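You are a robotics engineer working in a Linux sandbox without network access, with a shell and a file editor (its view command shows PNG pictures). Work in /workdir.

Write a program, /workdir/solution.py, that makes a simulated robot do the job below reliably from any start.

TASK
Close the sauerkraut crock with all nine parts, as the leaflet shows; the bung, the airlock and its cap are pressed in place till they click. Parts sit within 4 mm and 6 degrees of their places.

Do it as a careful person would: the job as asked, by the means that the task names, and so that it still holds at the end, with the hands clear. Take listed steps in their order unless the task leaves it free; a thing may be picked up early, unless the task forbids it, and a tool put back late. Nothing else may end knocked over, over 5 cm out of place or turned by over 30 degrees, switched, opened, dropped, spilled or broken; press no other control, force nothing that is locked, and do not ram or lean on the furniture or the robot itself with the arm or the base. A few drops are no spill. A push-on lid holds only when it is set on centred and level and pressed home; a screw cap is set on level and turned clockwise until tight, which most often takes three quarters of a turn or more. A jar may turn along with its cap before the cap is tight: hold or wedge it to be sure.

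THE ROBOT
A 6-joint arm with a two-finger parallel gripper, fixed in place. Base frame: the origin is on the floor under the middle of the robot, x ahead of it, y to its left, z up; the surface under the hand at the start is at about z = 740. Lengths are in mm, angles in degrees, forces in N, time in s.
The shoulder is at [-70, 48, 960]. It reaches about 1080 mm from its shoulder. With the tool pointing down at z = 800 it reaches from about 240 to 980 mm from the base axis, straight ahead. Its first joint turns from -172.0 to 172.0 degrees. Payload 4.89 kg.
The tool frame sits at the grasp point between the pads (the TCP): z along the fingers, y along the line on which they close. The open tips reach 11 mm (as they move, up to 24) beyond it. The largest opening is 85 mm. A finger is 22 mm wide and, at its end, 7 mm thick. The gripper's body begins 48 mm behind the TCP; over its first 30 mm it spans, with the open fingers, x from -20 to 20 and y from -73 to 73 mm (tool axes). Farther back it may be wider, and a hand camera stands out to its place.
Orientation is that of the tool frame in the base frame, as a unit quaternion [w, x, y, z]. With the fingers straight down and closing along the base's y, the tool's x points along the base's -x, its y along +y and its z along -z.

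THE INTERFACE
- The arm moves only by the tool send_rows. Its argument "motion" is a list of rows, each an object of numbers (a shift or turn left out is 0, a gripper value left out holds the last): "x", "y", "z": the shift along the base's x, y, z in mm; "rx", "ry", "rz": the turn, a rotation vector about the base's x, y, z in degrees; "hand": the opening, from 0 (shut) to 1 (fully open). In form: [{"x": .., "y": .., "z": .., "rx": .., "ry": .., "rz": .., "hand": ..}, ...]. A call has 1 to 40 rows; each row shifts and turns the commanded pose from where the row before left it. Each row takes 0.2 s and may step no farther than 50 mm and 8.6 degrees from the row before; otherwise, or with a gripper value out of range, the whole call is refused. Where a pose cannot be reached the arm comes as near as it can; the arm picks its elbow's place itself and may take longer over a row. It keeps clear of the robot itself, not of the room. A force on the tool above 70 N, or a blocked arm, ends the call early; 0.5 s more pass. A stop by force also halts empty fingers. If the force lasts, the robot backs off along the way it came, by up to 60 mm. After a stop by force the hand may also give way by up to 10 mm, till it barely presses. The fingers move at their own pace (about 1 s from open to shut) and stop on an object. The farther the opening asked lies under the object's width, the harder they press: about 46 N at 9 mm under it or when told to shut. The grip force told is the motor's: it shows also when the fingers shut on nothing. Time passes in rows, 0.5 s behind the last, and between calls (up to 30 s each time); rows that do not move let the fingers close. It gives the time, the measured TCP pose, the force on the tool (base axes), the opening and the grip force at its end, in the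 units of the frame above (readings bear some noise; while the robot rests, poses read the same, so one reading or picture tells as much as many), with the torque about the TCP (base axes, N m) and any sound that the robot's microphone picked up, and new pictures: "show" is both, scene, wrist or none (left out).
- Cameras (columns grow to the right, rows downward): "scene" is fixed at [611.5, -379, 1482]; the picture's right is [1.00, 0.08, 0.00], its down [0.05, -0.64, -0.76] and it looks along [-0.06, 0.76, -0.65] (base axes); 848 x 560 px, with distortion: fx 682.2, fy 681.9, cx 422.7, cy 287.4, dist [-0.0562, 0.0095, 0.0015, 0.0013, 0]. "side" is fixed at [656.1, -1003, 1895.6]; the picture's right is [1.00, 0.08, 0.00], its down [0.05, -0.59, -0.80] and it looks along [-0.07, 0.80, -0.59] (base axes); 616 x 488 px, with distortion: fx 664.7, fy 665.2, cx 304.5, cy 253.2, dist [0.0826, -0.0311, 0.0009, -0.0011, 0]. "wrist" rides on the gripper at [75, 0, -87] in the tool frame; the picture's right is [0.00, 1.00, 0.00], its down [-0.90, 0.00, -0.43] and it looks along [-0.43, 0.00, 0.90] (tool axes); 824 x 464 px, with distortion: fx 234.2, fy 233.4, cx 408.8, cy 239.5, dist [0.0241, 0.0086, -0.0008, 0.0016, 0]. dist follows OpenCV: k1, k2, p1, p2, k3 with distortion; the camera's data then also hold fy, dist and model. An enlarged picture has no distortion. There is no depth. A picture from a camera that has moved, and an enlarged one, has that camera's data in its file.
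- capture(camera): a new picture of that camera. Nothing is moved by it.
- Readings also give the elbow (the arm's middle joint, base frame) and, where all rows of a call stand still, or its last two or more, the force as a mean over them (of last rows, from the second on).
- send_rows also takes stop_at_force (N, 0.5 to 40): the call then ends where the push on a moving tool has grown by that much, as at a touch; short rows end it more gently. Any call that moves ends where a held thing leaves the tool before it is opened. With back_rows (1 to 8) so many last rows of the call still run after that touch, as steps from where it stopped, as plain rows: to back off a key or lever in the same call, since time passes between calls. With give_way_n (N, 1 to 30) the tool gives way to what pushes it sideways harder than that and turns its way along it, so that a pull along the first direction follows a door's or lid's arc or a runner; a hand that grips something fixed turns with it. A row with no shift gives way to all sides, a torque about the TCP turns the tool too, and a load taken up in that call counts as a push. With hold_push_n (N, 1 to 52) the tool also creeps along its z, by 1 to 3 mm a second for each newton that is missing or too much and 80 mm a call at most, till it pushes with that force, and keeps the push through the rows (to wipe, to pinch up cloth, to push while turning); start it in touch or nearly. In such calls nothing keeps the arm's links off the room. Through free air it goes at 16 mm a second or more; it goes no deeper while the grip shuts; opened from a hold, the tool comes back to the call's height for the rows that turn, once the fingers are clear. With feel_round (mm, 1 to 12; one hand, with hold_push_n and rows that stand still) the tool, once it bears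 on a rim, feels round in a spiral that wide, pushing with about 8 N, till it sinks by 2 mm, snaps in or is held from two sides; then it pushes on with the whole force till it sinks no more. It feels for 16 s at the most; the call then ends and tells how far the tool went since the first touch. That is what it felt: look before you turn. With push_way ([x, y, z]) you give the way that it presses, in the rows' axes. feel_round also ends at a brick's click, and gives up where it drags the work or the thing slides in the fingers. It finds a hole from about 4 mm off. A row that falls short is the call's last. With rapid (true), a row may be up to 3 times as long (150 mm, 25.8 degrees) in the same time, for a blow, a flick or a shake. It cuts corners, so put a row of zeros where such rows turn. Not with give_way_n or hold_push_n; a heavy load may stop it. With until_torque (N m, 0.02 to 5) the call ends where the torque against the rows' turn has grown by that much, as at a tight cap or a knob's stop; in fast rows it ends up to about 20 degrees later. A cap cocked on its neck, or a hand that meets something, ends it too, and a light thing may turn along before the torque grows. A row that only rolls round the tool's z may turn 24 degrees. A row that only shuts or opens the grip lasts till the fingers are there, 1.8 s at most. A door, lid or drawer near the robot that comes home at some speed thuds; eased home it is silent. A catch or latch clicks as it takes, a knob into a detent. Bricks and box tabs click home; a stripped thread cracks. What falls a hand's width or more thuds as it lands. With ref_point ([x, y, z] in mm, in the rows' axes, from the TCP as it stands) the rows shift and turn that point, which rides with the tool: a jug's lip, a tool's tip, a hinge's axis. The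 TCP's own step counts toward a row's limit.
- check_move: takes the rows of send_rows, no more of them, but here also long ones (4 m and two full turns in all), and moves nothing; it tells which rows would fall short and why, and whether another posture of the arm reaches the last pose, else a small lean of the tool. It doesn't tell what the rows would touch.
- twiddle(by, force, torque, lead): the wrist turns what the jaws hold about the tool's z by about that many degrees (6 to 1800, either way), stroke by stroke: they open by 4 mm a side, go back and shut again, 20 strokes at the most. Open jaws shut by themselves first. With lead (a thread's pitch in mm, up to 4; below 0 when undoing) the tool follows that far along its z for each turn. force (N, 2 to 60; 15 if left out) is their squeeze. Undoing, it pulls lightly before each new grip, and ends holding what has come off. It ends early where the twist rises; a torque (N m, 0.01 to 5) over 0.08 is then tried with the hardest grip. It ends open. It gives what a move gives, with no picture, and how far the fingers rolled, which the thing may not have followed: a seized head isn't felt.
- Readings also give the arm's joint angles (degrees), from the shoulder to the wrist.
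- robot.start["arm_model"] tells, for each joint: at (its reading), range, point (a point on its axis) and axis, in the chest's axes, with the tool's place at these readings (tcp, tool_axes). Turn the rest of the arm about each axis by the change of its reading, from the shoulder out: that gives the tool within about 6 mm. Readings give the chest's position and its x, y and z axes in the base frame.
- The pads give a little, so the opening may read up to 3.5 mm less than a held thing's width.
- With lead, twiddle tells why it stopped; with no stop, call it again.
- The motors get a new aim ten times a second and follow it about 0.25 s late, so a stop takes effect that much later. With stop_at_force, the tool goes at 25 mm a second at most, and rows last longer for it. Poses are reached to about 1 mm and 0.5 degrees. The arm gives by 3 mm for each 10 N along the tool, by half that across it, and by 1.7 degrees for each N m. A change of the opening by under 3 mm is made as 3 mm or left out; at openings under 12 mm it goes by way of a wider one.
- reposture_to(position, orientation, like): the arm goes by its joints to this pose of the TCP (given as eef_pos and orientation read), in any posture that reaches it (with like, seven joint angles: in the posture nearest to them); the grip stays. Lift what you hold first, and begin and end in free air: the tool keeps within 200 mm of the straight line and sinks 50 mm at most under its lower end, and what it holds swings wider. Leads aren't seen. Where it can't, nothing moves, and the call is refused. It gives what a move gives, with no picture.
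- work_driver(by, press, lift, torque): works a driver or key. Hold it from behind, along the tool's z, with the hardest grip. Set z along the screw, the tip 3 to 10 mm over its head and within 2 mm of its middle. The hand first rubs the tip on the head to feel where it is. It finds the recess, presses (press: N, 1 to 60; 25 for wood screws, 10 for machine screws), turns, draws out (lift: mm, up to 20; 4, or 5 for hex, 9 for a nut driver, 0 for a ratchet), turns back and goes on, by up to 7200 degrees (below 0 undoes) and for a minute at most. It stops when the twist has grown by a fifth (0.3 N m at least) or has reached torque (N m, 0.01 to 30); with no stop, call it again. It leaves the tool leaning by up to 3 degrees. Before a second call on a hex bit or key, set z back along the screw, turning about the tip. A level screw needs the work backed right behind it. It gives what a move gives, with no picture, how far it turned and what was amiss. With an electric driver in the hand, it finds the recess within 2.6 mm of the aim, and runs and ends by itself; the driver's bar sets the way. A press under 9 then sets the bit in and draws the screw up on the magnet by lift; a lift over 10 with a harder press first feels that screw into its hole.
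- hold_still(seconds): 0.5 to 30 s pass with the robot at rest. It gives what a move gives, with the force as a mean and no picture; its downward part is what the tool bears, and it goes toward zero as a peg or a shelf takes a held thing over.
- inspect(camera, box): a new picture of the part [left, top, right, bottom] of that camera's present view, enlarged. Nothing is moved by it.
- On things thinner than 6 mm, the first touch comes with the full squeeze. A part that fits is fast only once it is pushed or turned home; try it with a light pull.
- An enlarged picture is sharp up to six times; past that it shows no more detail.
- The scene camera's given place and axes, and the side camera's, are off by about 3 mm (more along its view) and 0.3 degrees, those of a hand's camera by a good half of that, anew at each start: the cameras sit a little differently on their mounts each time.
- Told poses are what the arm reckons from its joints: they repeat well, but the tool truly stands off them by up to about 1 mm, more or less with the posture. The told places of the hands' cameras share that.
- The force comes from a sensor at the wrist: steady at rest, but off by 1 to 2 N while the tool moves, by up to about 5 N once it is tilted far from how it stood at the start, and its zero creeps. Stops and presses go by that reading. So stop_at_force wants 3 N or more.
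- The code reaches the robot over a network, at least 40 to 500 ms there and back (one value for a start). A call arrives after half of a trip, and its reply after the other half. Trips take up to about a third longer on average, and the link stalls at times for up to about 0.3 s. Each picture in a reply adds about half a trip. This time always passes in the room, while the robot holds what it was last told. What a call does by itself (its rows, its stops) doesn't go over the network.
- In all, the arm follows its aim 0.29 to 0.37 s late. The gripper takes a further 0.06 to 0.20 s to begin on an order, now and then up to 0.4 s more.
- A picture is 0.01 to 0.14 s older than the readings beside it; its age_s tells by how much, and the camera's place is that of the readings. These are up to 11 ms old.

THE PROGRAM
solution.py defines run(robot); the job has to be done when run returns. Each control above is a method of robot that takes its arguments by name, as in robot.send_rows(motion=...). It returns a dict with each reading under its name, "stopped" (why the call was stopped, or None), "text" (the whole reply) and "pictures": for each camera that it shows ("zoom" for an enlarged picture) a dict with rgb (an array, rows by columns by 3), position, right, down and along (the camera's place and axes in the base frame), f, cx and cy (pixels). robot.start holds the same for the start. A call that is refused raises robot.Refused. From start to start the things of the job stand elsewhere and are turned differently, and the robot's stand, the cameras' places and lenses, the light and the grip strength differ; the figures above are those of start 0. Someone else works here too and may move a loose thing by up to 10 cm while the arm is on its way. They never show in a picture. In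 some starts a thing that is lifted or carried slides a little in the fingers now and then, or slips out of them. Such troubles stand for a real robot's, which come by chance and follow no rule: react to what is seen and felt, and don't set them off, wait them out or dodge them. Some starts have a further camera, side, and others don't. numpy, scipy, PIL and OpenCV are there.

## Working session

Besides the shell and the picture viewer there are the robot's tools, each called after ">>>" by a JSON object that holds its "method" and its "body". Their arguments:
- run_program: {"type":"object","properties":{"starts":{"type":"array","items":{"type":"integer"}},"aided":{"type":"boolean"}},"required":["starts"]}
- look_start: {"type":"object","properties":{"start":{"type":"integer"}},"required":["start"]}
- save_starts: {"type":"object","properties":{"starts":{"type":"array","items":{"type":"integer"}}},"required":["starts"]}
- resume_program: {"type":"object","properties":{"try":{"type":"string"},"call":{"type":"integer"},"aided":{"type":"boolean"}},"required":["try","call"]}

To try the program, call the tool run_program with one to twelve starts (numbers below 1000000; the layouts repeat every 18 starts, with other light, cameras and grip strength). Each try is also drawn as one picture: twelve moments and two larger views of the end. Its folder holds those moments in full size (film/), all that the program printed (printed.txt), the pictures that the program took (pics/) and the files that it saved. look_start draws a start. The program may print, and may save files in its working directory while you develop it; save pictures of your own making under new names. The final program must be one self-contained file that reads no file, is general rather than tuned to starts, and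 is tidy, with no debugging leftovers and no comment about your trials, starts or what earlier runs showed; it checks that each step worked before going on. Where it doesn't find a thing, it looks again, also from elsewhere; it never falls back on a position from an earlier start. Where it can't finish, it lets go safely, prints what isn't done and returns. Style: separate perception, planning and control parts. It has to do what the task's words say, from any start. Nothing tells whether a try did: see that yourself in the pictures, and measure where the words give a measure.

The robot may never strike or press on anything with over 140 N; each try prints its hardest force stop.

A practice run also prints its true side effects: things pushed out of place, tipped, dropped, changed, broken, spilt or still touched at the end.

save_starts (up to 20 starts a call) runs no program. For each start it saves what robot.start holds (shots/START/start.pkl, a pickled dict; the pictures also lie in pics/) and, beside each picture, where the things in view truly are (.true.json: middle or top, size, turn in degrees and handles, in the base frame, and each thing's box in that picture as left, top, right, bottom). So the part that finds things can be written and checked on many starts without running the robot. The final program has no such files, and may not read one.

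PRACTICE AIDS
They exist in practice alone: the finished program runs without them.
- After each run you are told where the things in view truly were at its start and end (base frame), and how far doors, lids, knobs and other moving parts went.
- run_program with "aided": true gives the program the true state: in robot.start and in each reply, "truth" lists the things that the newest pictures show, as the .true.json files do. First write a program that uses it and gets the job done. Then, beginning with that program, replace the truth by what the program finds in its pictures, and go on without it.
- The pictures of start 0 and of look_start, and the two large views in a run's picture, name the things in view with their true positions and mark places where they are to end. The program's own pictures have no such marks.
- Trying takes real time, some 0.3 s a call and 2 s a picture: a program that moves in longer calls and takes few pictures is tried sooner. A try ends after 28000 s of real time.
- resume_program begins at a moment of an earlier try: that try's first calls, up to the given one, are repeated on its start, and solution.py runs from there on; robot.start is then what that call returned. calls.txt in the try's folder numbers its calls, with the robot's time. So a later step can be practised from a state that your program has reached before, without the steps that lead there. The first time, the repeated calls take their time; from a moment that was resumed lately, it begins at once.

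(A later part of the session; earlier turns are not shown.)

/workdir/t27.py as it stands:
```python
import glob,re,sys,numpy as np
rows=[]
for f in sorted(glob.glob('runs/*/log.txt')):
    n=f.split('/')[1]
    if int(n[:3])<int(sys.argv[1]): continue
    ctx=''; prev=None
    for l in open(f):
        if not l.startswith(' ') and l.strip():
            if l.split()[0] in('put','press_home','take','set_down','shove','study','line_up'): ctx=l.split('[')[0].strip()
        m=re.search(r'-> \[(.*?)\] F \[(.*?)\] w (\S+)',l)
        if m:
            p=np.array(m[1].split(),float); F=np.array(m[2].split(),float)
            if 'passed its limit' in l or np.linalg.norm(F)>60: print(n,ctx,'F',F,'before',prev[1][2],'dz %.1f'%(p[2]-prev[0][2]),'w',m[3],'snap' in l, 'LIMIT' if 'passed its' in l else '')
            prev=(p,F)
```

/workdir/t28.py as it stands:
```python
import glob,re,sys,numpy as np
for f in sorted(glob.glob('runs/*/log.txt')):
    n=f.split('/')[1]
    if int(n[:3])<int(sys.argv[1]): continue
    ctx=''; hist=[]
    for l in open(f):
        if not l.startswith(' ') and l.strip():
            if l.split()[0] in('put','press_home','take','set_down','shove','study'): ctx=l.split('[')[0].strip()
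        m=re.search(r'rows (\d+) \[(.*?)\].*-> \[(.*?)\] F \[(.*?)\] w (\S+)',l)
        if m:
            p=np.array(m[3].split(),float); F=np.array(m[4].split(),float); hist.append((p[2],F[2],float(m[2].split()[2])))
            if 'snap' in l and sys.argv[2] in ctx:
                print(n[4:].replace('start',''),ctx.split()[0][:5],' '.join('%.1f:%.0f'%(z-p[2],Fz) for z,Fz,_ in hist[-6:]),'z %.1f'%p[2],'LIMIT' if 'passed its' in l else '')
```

>>> {"method": "run_program", "body": {"starts": [152,144,148,151,156,126,130,134], "aided": true}}

```text
start 152: the program ran to its end; ended at 761 s after 341 calls; force stops 0; side effects: none; picture: runs/065_start152/film.png
truly, at the start (base frame, mm): sauerkraut crock middle [505.0, 315.0, 802.0], turned 35.0 degrees; press plate middle [515.0, 628.0, 770.0], turned -45.0 degrees; half-moon weight middle [357.0, 419.0, 762.0], turned 28.0 degrees; half-moon weight middle [437.0, 755.0, 769.0], turned -45.0 degrees; crock seal middle [343.0, 640.0, 757.0], turned -45.0 degrees; crock lid middle [846.0, 357.0, 770.0], turned -16.0 degrees; airlock float middle [898.0, 101.0, 757.0], turned -44.0 degrees; rubber bung middle [681.0, 223.0, 764.0], turned -18.0 degrees; airlock middle [867.0, 58.0, 758.0], turned -33.0 degrees; airlock cap middle [643.0, 78.0, 746.0], turned -170.0 degrees
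truly, at the end (base frame, mm): sauerkraut crock middle [504.0, 315.0, 802.0], turned 35.0 degrees; press plate middle [501.0, 312.0, 822.0], turned -39.0 degrees; half-moon weight middle [479.0, 341.0, 828.0], turned 36.0 degrees; half-moon weight middle [522.0, 283.0, 826.0], turned -144.0 degrees; crock seal middle [499.0, 309.0, 854.0], turned -100.0 degrees; crock lid middle [498.0, 309.0, 871.0], turned -24.0 degrees; airlock float middle [491.0, 302.0, 925.0], turned 14.0 degrees; rubber bung middle [496.0, 307.0, 890.0], turned 102.0 degrees; airlock middle [493.0, 304.0, 916.0], turned 31.0 degrees; airlock cap middle [490.0, 301.0, 947.0], turned -157.0 degrees
The crock is closed.

start 144: the program ran to its end; ended at 761 s after 352 calls; force stops 0; side effects: none; picture: runs/065_start144/film.png
truly, at the start (base frame, mm): sauerkraut crock middle [521.0, 354.0, 800.0], turned -143.0 degrees; press plate middle [515.0, 699.0, 770.0], turned -45.0 degrees; half-moon weight middle [603.0, 550.0, 769.0], turned -11.0 degrees; half-moon weight middle [392.0, 814.0, 769.0], turned 80.0 degrees; crock seal middle [348.0, 595.0, 757.0], turned -172.0 degrees; crock lid middle [948.0, 344.0, 770.0], turned -25.0 degrees; airlock float middle [658.0, 289.0, 769.0], turned -153.0 degrees; rubber bung middle [852.0, 128.0, 752.0], turned -116.0 degrees; airlock middle [702.0, 332.0, 770.0], turned 140.0 degrees; airlock cap middle [740.0, 153.0, 752.0], turned -73.0 degrees
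truly, at the end (base frame, mm): sauerkraut crock middle [520.0, 354.0, 800.0], turned -143.0 degrees; press plate middle [518.0, 351.0, 821.0], turned -108.0 degrees; half-moon weight middle [496.0, 379.0, 827.0], turned 37.0 degrees; half-moon weight middle [540.0, 322.0, 825.0], turned -144.0 degrees; crock seal middle [515.0, 350.0, 853.0], turned -158.0 degrees; crock lid middle [514.0, 347.0, 870.0], turned -164.0 degrees; airlock float middle [509.0, 342.0, 924.0], turned -135.0 degrees; rubber bung middle [512.0, 345.0, 889.0], turned -23.0 degrees; airlock middle [510.0, 343.0, 915.0], turned 64.0 degrees; airlock cap middle [507.0, 340.0, 946.0], turned -37.0 degrees
plate: the fingers didn't close on it as they should
The crock is closed.

start 148: the program ran to its end; ended at 726 s after 384 calls; force stops 0; side effects: none; picture: runs/065_start148/film.png
truly, at the start (base frame, mm): sauerkraut crock middle [459.0, 271.0, 800.0], turned 58.0 degrees; press plate middle [556.0, 476.0, 770.0], turned 68.0 degrees; half-moon weight middle [375.0, 450.0, 769.0], turned 130.0 degrees; half-moon weight middle [402.0, 720.0, 769.0], turned -45.0 degrees; crock seal middle [308.0, 605.0, 757.0], turned -45.0 degrees; crock lid middle [762.0, 342.0, 770.0], turned 167.0 degrees; airlock float middle [672.0, 214.0, 769.0], turned -109.0 degrees; rubber bung middle [706.0, 33.0, 752.0], turned 41.0 degrees; airlock middle [688.0, 101.0, 770.0], turned -88.0 degrees; airlock cap middle [791.0, 44.0, 758.0], turned 72.0 degrees
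truly, at the end (base frame, mm): sauerkraut crock middle [459.0, 271.0, 800.0], turned 58.0 degrees; press plate middle [457.0, 268.0, 821.0], turned 63.0 degrees; half-moon weight middle [426.0, 287.0, 825.0], turned 59.0 degrees; half-moon weight middle [486.0, 250.0, 827.0], turned -121.0 degrees; crock seal middle [455.0, 267.0, 853.0], turned -124.0 degrees; crock lid middle [455.0, 266.0, 871.0], turned -150.0 degrees; airlock float middle [451.0, 261.0, 925.0], turned -61.0 degrees; rubber bung middle [454.0, 265.0, 889.0], turned 8.0 degrees; airlock middle [451.0, 262.0, 915.0], turned -121.0 degrees; airlock cap middle [449.0, 260.0, 947.0], turned 72.0 degrees
weight 1: it sits badly
bung: the fingers met something
airlock: it isn't where it was; looking again
The crock is closed.

start 151: the program ran to its end; ended at 636 s after 349 calls; force stops 1, the hardest at 70 N; side effects: none; picture: runs/065_start151/film.png
truly, at the start (base frame, mm): sauerkraut crock middle [446.0, 391.0, 803.0], turned 131.0 degrees; press plate middle [539.0, 567.0, 770.0], turned 69.0 degrees; half-moon weight middle [346.0, 581.0, 769.0], turned 46.0 degrees; half-moon weight middle [331.0, 861.0, 769.0], turned -45.0 degrees; crock seal middle [237.0, 746.0, 757.0], turned -45.0 degrees; crock lid middle [803.0, 421.0, 770.0], turned -70.0 degrees; airlock float middle [605.0, 200.0, 757.0], turned -175.0 degrees; rubber bung middle [631.0, 261.0, 764.0], turned 116.0 degrees; airlock middle [657.0, 355.0, 770.0], turned 150.0 degrees; airlock cap middle [492.0, 221.0, 746.0], turned -55.0 degrees; yellow t-shirt middle [889.0, 116.0, 772.0], its own corners (two of the hem, then the upper outer ends) [[948.0, 63.0, 741.0], [891.0, 108.0, 741.0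], [924.0, 220.0, 741.0], [874.0, 23.0, 741.0]], the middle of its top edge [846.0, 191.0, 745.0], 20% lying open
truly, at the end (base frame, mm): sauerkraut crock middle [445.0, 390.0, 803.0], turned 131.0 degrees; press plate middle [442.0, 386.0, 823.0], turned 2.0 degrees; half-moon weight middle [467.0, 409.0, 834.0], turned -49.0 degrees; half-moon weight middle [413.0, 362.0, 822.0], turned 131.0 degrees; crock seal middle [439.0, 384.0, 856.0], turned -79.0 degrees; crock lid middle [438.0, 382.0, 873.0], turned -61.0 degrees; airlock float middle [430.0, 373.0, 926.0], turned -172.0 degrees; rubber bung middle [436.0, 380.0, 891.0], turned -119.0 degrees; airlock middle [433.0, 377.0, 917.0], turned -12.0 degrees; airlock cap middle [429.0, 373.0, 948.0], turned -23.0 degrees; yellow t-shirt middle [889.0, 116.0, 772.0], its own corners (two of the hem, then the upper outer ends) [[948.0, 63.0, 741.0], [891.0, 108.0, 741.0], [924.0, 220.0, 741.0], [874.0, 23.0, 741.0]], the middle of its top edge [846.0, 191.0, 745.0], 20% lying open
The crock is closed.

start 156: the program ran to its end; ended at 655 s after 349 calls; force stops 0; side effects: none; picture: runs/065_start156/film.png
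truly, at the start (base frame, mm): sauerkraut crock middle [585.0, 292.0, 801.0], turned 116.0 degrees; press plate middle [550.0, 663.0, 770.0], turned -45.0 degrees; half-moon weight middle [463.0, 425.0, 765.0], turned -153.0 degrees; half-moon weight middle [472.0, 791.0, 769.0], turned -45.0 degrees; crock seal middle [301.0, 613.0, 757.0], turned 142.0 degrees; crock lid middle [853.0, 393.0, 770.0], turned -133.0 degrees; airlock float middle [903.0, 95.0, 750.0], turned -134.0 degrees; rubber bung middle [742.0, 122.0, 752.0], turned -132.0 degrees; airlock middle [868.0, 196.0, 770.0], turned -34.0 degrees; airlock cap middle [812.0, 94.0, 754.0], turned -78.0 degrees; checked towel middle [250.0, 845.0, 764.0], its own corners [[117.0, 833.0, 745.0], [228.0, 831.0, 741.0], [328.0, 934.0, 741.0], [351.0, 792.0, 742.0]], 16% lying open
truly, at the end (base frame, mm): sauerkraut crock middle [585.0, 292.0, 801.0], turned 116.0 degrees; press plate middle [582.0, 290.0, 821.0], turned -62.0 degrees; half-moon weight middle [550.0, 275.0, 822.0], turned 115.0 degrees; half-moon weight middle [614.0, 304.0, 830.0], turned -64.0 degrees; crock seal middle [580.0, 287.0, 854.0], turned 82.0 degrees; crock lid middle [578.0, 286.0, 870.0], turned -79.0 degrees; airlock float middle [572.0, 278.0, 924.0], turned 59.0 degrees; rubber bung middle [576.0, 284.0, 889.0], turned -66.0 degrees; airlock middle [574.0, 282.0, 915.0], turned 56.0 degrees; airlock cap middle [571.0, 279.0, 947.0], turned -33.0 degrees; checked towel middle [250.0, 845.0, 764.0], its own corners [[117.0, 833.0, 745.0], [228.0, 831.0, 741.0], [328.0, 934.0, 741.0], [351.0, 792.0, 742.0]], 16% lying open
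plate: the fingers didn't close on it as they should
The crock is closed.

start 126: the program ran to its end; ended at 824 s after 359 calls; force stops 0; side effects: none; picture: runs/065_start126/film.png
truly, at the start (base frame, mm): sauerkraut crock middle [521.0, 354.0, 800.0], turned -143.0 degrees; press plate middle [515.0, 699.0, 770.0], turned -45.0 degrees; half-moon weight middle [603.0, 550.0, 769.0], turned -11.0 degrees; half-moon weight middle [392.0, 814.0, 769.0], turned 80.0 degrees; crock seal middle [348.0, 595.0, 757.0], turned -172.0 degrees; crock lid middle [948.0, 344.0, 770.0], turned -25.0 degrees; airlock float middle [658.0, 289.0, 769.0], turned -153.0 degrees; rubber bung middle [852.0, 128.0, 752.0], turned -116.0 degrees; airlock middle [702.0, 332.0, 770.0], turned 140.0 degrees; airlock cap middle [740.0, 153.0, 752.0], turned -73.0 degrees
truly, at the end (base frame, mm): sauerkraut crock middle [520.0, 354.0, 800.0], turned -143.0 degrees; press plate middle [517.0, 350.0, 821.0], turned -53.0 degrees; half-moon weight middle [539.0, 323.0, 826.0], turned -143.0 degrees; half-moon weight middle [496.0, 379.0, 827.0], turned 38.0 degrees; crock seal middle [516.0, 350.0, 854.0], turned 150.0 degrees; crock lid middle [514.0, 349.0, 870.0], turned 11.0 degrees; airlock float middle [509.0, 344.0, 925.0], turned -133.0 degrees; rubber bung middle [513.0, 347.0, 889.0], turned -15.0 degrees; airlock middle [511.0, 345.0, 915.0], turned 67.0 degrees; airlock cap middle [508.0, 342.0, 947.0], turned -35.0 degrees
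lid: the fingers didn't close on it as they should
The crock is closed.

start 130: the program ran to its end; ended at 726 s after 363 calls; force stops 1, the hardest at 79 N; side effects: none; picture: runs/065_start130/film.png
truly, at the start (base frame, mm): sauerkraut crock middle [459.0, 271.0, 800.0], turned 58.0 degrees; press plate middle [556.0, 476.0, 770.0], turned 68.0 degrees; half-moon weight middle [375.0, 450.0, 769.0], turned 131.0 degrees; half-moon weight middle [401.0, 720.0, 769.0], turned -45.0 degrees; crock seal middle [307.0, 605.0, 757.0], turned -45.0 degrees; crock lid middle [761.0, 342.0, 770.0], turned 167.0 degrees; airlock float middle [672.0, 214.0, 769.0], turned -109.0 degrees; rubber bung middle [706.0, 33.0, 752.0], turned 41.0 degrees; airlock middle [688.0, 102.0, 770.0], turned -88.0 degrees; airlock cap middle [791.0, 44.0, 758.0], turned 73.0 degrees
truly, at the end (base frame, mm): sauerkraut crock middle [459.0, 271.0, 800.0], turned 58.0 degrees; press plate middle [455.0, 268.0, 821.0], turned 96.0 degrees; half-moon weight middle [425.0, 287.0, 825.0], turned 58.0 degrees; half-moon weight middle [486.0, 249.0, 827.0], turned -122.0 degrees; crock seal middle [455.0, 267.0, 853.0], turned -83.0 degrees; crock lid middle [452.0, 264.0, 870.0], turned -119.0 degrees; airlock float middle [447.0, 260.0, 924.0], turned -112.0 degrees; rubber bung middle [450.0, 263.0, 888.0], turned 53.0 degrees; airlock middle [448.0, 260.0, 914.0], turned -163.0 degrees; airlock cap middle [446.0, 258.0, 946.0], turned 113.0 degrees
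bung: the fingers met something
airlock: it isn't where it was; looking again
The crock is closed.

start 134: the program ran to its end; ended at 686 s after 370 calls; force stops 0; side effects: none; picture: runs/065_start134/film.png
truly, at the start (base frame, mm): sauerkraut crock middle [505.0, 315.0, 802.0], turned 35.0 degrees; press plate middle [515.0, 628.0, 770.0], turned -45.0 degrees; half-moon weight middle [357.0, 419.0, 762.0], turned 28.0 degrees; half-moon weight middle [437.0, 755.0, 769.0], turned -45.0 degrees; crock seal middle [343.0, 640.0, 757.0], turned -45.0 degrees; crock lid middle [846.0, 357.0, 770.0], turned -16.0 degrees; airlock float middle [898.0, 100.0, 757.0], turned -45.0 degrees; rubber bung middle [681.0, 223.0, 764.0], turned -18.0 degrees; airlock middle [867.0, 58.0, 758.0], turned -33.0 degrees; airlock cap middle [643.0, 77.0, 746.0], turned -170.0 degrees; green work board middle [615.0, 431.0, 754.0], turned -45.0 degrees
truly, at the end (base frame, mm): sauerkraut crock middle [504.0, 315.0, 801.0], turned 35.0 degrees; press plate middle [499.0, 312.0, 822.0], turned -62.0 degrees; half-moon weight middle [480.0, 341.0, 828.0], turned 34.0 degrees; half-moon weight middle [522.0, 283.0, 826.0], turned -144.0 degrees; crock seal middle [499.0, 309.0, 854.0], turned -22.0 degrees; crock lid middle [498.0, 308.0, 871.0], turned -13.0 degrees; airlock float middle [491.0, 302.0, 925.0], turned -47.0 degrees; rubber bung middle [496.0, 306.0, 890.0], turned 28.0 degrees; airlock middle [493.0, 304.0, 916.0], turned 60.0 degrees; airlock cap middle [490.0, 301.0, 947.0], turned -123.0 degrees; green work board middle [615.0, 432.0, 754.0], turned -45.0 degrees
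weight 2: it sits badly
The crock is closed.
```

```bash
cd /workdir && export OMP_NUM_THREADS=1 && python3 t32.py 065 | grep -v secure; cat chk.py; python3 chk.py <<'E'
152, 504 315 802 35 | 501 312 822 | 479 341 828 36 | 522 283 826 -144 | 499 309 854 | 498 309 871 | 491 302 925 | 496 307 890 | 493 304 916 | 490 301 947
E
```

```text
126 tilt 7.0  t: plate w+ w- crock
   95: -1.1 - - 0.0 | 181: -1.1 -3.1 - 0.0 | 261: -1.1 -3.1 -1.8 0.0 | 345: -1.1 -3.1 -1.8 0.0 | 417: -1.1 -3.1 -1.8 0.0 | 517: 0.3 -1.7 -0.7 0.0 | 575: 0.3 -1.7 -0.7 0.5 | 667: 1.0 -1.0 0.3 0.7 | 735: 1.0 -0.7 0.4 0.7 | 813: 2.4 0.4 1.0 0.7
130 tilt 7.2  t: plate w+ w- crock
   95: -1.2 - - 0.0 | 179: -1.2 -1.9 -2.5 0.0 | 253: -0.8 -1.9 -2.5 0.0 | 341: -0.5 -1.9 -2.5 0.0 | 409: -0.5 -1.9 -2.2 0.0 | 510: 0.9 0.2 -0.3 0.0 | 590: 1.4 0.2 -0.3 0.0 | 653: 2.3 0.9 0.6 0.0 | 720: 2.3 1.6 1.1 0.0
134 tilt 8.0  t: plate w+ w- crock
   100: -0.1 - - 0.0 | 186: -0.1 -2.5 -2.6 0.0 | 265: 0.6 -1.8 -1.9 0.0 | 335: 0.6 -1.8 -1.9 0.0 | 425: 1.7 -0.0 -0.8 0.4 | 490: 2.2 0.3 0.2 0.7 | 592: 2.7 0.3 0.2 0.7 | 655: 2.7 0.5 0.2 0.7
144 tilt 7.0  t: plate w+ w- crock
   101: - - - 0.0 | 180: -1.1 - -1.8 0.0 | 266: -1.1 -2.4 -1.8 0.0 | 346: -1.1 -1.8 -1.8 0.0 | 416: -1.0 -1.7 -1.1 0.0 | 528: 1.0 -0.3 -0.4 0.7 | 590: 1.0 -0.3 0.6 0.7 | 655: 1.0 -0.3 1.0 0.7 | 722: 1.0 0.2 1.0 0.7
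148 tilt 7.2  t: plate w+ w- crock
   97: -1.9 - - 0.0 | 183: -1.9 - -3.2 0.0 | 264: -1.9 -1.9 -3.2 0.0 | 339: -1.9 -1.9 -2.6 0.0 | 406: -1.9 -1.9 -1.8 0.0 | 509: -0.9 -0.9 -0.7 0.0 | 584: 0.1 0.3 -0.3 0.0 | 656: 0.2 0.9 -0.3 0.0 | 717: 0.9 0.9 0.4 0.0
151 tilt 9.6  t: plate w+ w- crock
   97: -1.4 - - 0.0 | 180: -2.1 -1.8 -2.7 0.7 | 251: -1.8 -1.4 -2.7 0.7 | 329: -0.8 -0.2 -1.9 0.8 | 435: 0.7 2.5 0.2 1.4 | 512: 1.4 3.2 0.9 1.4 | 573: 1.4 3.2 0.9 1.4 | 627: 1.4 3.2 1.6 1.4
152 tilt 8.0  t: plate w+ w- crock
   98: -0.8 - - 0.0 | 180: -0.8 - -1.9 0.0 | 257: -0.8 -1.1 -2.0 0.0 | 338: -0.8 -1.1 -2.6 0.0 | 413: -0.7 -0.9 -2.6 0.1 | 505: -0.1 -0.4 -1.9 0.7 | 596: 1.1 0.8 -0.6 0.7 | 666: 1.3 1.0 -0.5 0.7 | 735: 1.3 1.4 -0.1 0.7
156 tilt 7.0  t: plate w+ w- crock
   97: -1.9 - - 0.0 | 180: -1.9 - -2.2 0.0 | 260: -1.9 -3.2 -1.7 0.0 | 339: -1.6 -3.0 -1.6 0.0 | 435: -0.4 -1.6 -0.3 0.0 | 518: 0.6 -0.4 1.0 0.0 | 587: 1.0 -0.4 1.1 0.0 | 647: 1.0 0.3 1.1 0.0
# usage: paste end positions: start crock(x y z yaw) plate w1(x y z yaw) w2 seal lid float bung airlock cap
import sys,numpy as np
TILT={0:7.0,4:7.2,7:9.6,8:8.0,12:7.0}
for line in sys.stdin:
    v=[float(x) for x in line.replace(',',' ').replace('|',' ').split()]
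    if not v: continue
    s=int(v[0]); t=np.radians(TILT.get(s%18,0)); ax=np.array([-np.sin(t)/2**.5,-np.sin(t)/2**.5,np.cos(t)]); c=np.array(v[1:4]); yaw=np.radians(v[4]); v=v[5:]
    x=np.array([np.cos(yaw),np.sin(yaw),0]); x[2]=-(x@ax)/ax[2]; x/=np.linalg.norm(x); y=np.cross(ax,x); out=[]
    for n,h in zip('plate w w seal lid float bung airlock cap'.split(),(21,26,26,53.3,70.5,125,89,115,146.6)):
        p=np.array(v[:3])-c-h*ax; v=v[3:]; e=''
        if n=='w': p-=35.5*np.sign(p@y)*y; e='/%.0f'%abs((v[0]-np.degrees(yaw)+90)%180-90); v=v[1:]
        out.append('%s %.1f%s'%(n,np.linalg.norm(p),e))
    print(s,' '.join(out))
152 plate 1.5 w 2.1/1 w 1.0/1 seal 1.1 lid 1.6 float 1.3 bung 1.1 airlock 0.5 cap 0.6
```

```bash
cd /workdir && export OMP_NUM_THREADS=1 && python3 t28.py 65 bung | cut -c1-130; python3 t27.py 65; grep -n "TROUBLE\|PRINT" runs/065*/log.txt | cut -c1-140; sed -n '/^install plate/,/^install weight 1/p' runs/065_start156/log.txt | cut -c1-170 | head -32
```

```text
126 press 5.6:-1 5.6:4 4.6:8 4.3:10 3.7:14 0.0:9 z 926.8 
130 press 4.7:24 4.4:28 4.3:30 3.9:33 3.6:36 0.0:41 z 926.6 LIMIT
134 press 4.6:21 4.4:24 4.2:28 4.0:30 3.8:33 0.0:29 z 928.2 
144 press 4.4:16 4.1:18 3.9:20 3.7:25 3.6:28 0.0:24 z 926.5 
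148 press 4.7:18 4.3:21 4.1:24 3.9:26 3.8:28 0.0:26 z 926.9 
151 press 4.7:24 4.4:26 4.0:28 4.0:31 3.6:35 0.0:38 z 928.9 LIMIT
152 press 12.5:0 5.0:1 4.9:6 3.9:11 3.4:14 0.0:15 z 928.5 
156 press 6.0:5 5.1:10 4.8:11 4.0:15 3.7:16 0.0:11 z 927.6 
065_start130 press_home bung F [ 0.4 -3.9 40.9] before 35.5 dz -3.6 w 10.00 True LIMIT
065_start151 press_home bung F [-0.7 -1.9 37.7] before 35.4 dz -3.6 w 10.50 True LIMIT
runs/065_start126/log.txt:246:TROUBLE in take the fingers didn't close on it as they should
runs/065_start126/log.txt:247:PRINT lid: the fingers didn't close on it as they should
runs/065_start126/log.txt:547:PRINT The crock is closed.
runs/065_start130/log.txt:273:TROUBLE in take the fingers met something
runs/065_start130/log.txt:274:PRINT bung: the fingers met something
runs/065_start130/log.txt:283:TROUBLE in study it isn't where it was
runs/065_start130/log.txt:284:PRINT airlock: it isn't where it was; looking again
runs/065_start130/log.txt:554:PRINT The crock is closed.
runs/065_start134/log.txt:172:TROUBLE in secure it sits badly
runs/065_start134/log.txt:173:PRINT weight 2: it sits badly
runs/065_start134/log.txt:568:PRINT The crock is closed.
runs/065_start144/log.txt:72:TROUBLE in take the fingers didn't close on it as they should
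runs/065_start144/log.txt:73:PRINT plate: the fingers didn't close on it as they should
runs/065_start144/log.txt:546:PRINT The crock is closed.
runs/065_start148/log.txt:130:TROUBLE in secure it sits badly
runs/065_start148/log.txt:131:PRINT weight 1: it sits badly
runs/065_start148/log.txt:325:TROUBLE in take the fingers met something
runs/065_start148/log.txt:326:PRINT bung: the fingers met something
runs/065_start148/log.txt:335:TROUBLE in study it isn't where it was
runs/065_start148/log.txt:336:PRINT airlock: it isn't where it was; looking again
runs/065_start148/log.txt:593:PRINT The crock is closed.
runs/065_start151/log.txt:528:PRINT The crock is closed.
runs/065_start152/log.txt:526:PRINT The crock is closed.
runs/065_start156/log.txt:69:TROUBLE in take the fingers didn't close on it as they should
runs/065_start156/log.txt:70:PRINT plate: the fingers didn't close on it as they should
runs/065_start156/log.txt:536:PRINT The crock is closed.
install plate [call 23, cpu 62]
fetch plate [call 23, cpu 62]
study plate [call 23, cpu 62]
   #24 t65.9 rows 19 [-176.5  449.9  -43.1]   -> [529.5 674.4 877.3] F [-0.4 -0.4  0.4] w 85.30 0.00  
  fit24 recognise plate v [17, 18] 0.70 [0.66, 0.75] mid [549.1 664.  771.7] tilt 0.2 yaw 0.0 
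transfer plate [call 26, cpu 63]
   grip pitch 0 w 16 p [-0.   0.  36.8] lean 0 open 34
take plate [call 26, cpu 63]
   #27 t69.0 rows 7 [ 19.8 -10.5 -26.9]   -> [549.7 663.6 850.4] F [-0.8 -0.2  0.6] w 85.30 0.00  
confirm plate [call 27, cpu 63]
  fit25 fit_body plate v [17, 18, 19, 20] 0.73 [0.66, 0.74, 0.72, 0.78] mid [549.  664.1 771.7] tilt 0.2 yaw 0.0 moved [-0.   0.1  0.1] 0.0deg
   #30 t71.5 rows 2 [0. 0. 0.] hand 34.0  -> [549.7 663.6 850.4] F [-0.9 -0.3  0.7] w 34.00 0.10  
   #31 t72.8 rows 3 [ -0.5   0.5 -19.9]   -> [548.9 664.4 830.2] F [-0.3 -0.5  0. ] w 34.00 0.10  
   #32 t75.6 rows 10 [  0.2  -0.3 -39.7]  {'stop_at_force': 6} -> [549.2 664.4 790.3] F [-0.6 -0.3  0.4] w 34.00 0.10  
   #33 t77.4 rows 3 [0. 0. 0.] hand 6.0  -> [549.2 664.3 790.4] F [-0.5 -0.3  0.5] w 6.40 0.10  
   #34 t79.0 rows 2 [0. 0. 0.] hand 34.0  -> [549.2 664.3 790.5] F [-0.6 -0.3  0.6] w 34.40 0.00  
TROUBLE in take the fingers didn't close on it as they should
PRINT plate: the fingers didn't close on it as they should
recover plate the fingers didn't close on it as they should [call 34, cpu 63]
   #35 t80.5 rows 4 [ 0.  -0.1 18. ]   -> [549.1 664.  808.5] F [-0.1 -0.6  0. ] w 34.40 0.00  
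   #36 t82.2 rows 5 [ 0.1  0.  42. ]   -> [549.1 663.9 851.1] F [-0.6 -0.5  0.3] w 34.40 0.10  
   #37 t84.2 rows 2 [0. 0. 0.] hand 85.0  -> [549.2 663.9 851. ] F [-0.7 -0.4  0.1] w 85.30 0.00  
fetch plate [call 37, cpu 63]
search plate [call 37, cpu 63]
   #38 t88.7 rows 17 [ 20.  -19.9 219.8]   -> [ 569.4  644.7 1070.1] F [-0.2 -0.4  0.6] w 85.30 0.00  
spot plate [call 40, cpu 63]
  fit26 find plate v [21, 22] 0.75 [0.74, 0.77] mid [488.5 655.9 771.7] tilt 0.2 yaw 0.0 
study plate [call 40, cpu 64]
   #41 t92.9 rows 12 [ -92.6   31.3 -192.8]   -> [476.6 676.1 877.5] F [-0.2 -0.2 -0. ] w 85.30 0.10  
  fit27 recognise plate v [23, 24] 0.68 [0.64, 0.73] mid [488.7 655.7 771.5] tilt 0.2 yaw 0.0 
transfer plate [call 43, cpu 64]
   grip pitch 0 w 16 p [-0.   0.  36.8] lean 0 open 34
```

```bash
cd /workdir && cp -r src src_final2 && for r in runs/058* runs/059*; do echo "$r: $(tail -1 $r/printed.txt)"; done; cat x_fault.py
```

```text
runs/058_start19: The crock is closed.
runs/058_start20: The crock is closed.
runs/058_start21: The crock is closed.
runs/058_start23: Not done: weight 1, weight 2, seal, lid, bung, airlock, float, cap.
runs/058_start24: Not done: lid, bung, airlock, float, cap.
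runs/058_start28: Not done: plate, weight 1, weight 2, seal, lid, bung, airlock, float, cap.
runs/058_start29: The crock is closed.
runs/058_start31: The crock is closed.
runs/059_start24: crock: it isn't where it was; looking again
# ---- practice only: let go of each part once on its way ----
_RNG=np.random.default_rng(int(time.time()*1e6)%2**31); _DROPPED={}; _ARMED=[None]
_line_up=Handler.line_up
def _lu(self,name):
    if _DROPPED.get(name,0)<DROPS.get(name,1): _ARMED[0]=name
    try: return _line_up(self,name)
    finally: _ARMED[0]=None
Handler.line_up=_lu
_move=Arm.move
def _mv(self,poses,pace=45.0,rest=3):
    if _ARMED[0] and pace==45.0:
        name=_ARMED[0]; _ARMED[0]=None; _DROPPED[name]=_DROPPED.get(name,0)+1
        rows=[dict(r) for r in self._rows(poses,pace)]; k=int(len(rows)*_RNG.uniform(0.15,0.85))
        rows[k]['hand']=min(1,(self.opening+30)/85); self._send(rows[:k+3]+[STILL]*3); say('INJECT',name,k,len(rows))
        raise Trouble('let go')
    return _move(self,poses,pace,rest)
Arm.move=_mv
DROPS={n:0 for n in ORDER}; DROPS.update({ORDER[i]:1 for i in _RNG.choice(9,3,replace=False)})
def _print(*a):
    if 'let go' not in a[0] and 'looking again' not in a[0]: __import__('builtins').print(*a)
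# ---- practice only: the crock is believed to be elsewhere, once, as if it had been moved ----
_SHIFT_AT=[ORDER[int(_RNG.integers(9))]]
_put=Handler.put
def _pt(self,name,is_retry):
    if _SHIFT_AT[0]==name and _DROPPED.get(name,0)>=DROPS.get(name,1):
        _SHIFT_AT[0]=None; W=self.world; c=W.loose['crock'].pose; d=_RNG.uniform(25,95)*heading(_RNG.uniform(0,360))
        W.move_crock(c.shifted(d)); say('INJECT crock',name,d)
    return _put(self,name,is_retry)
Handler.put=_pt
```

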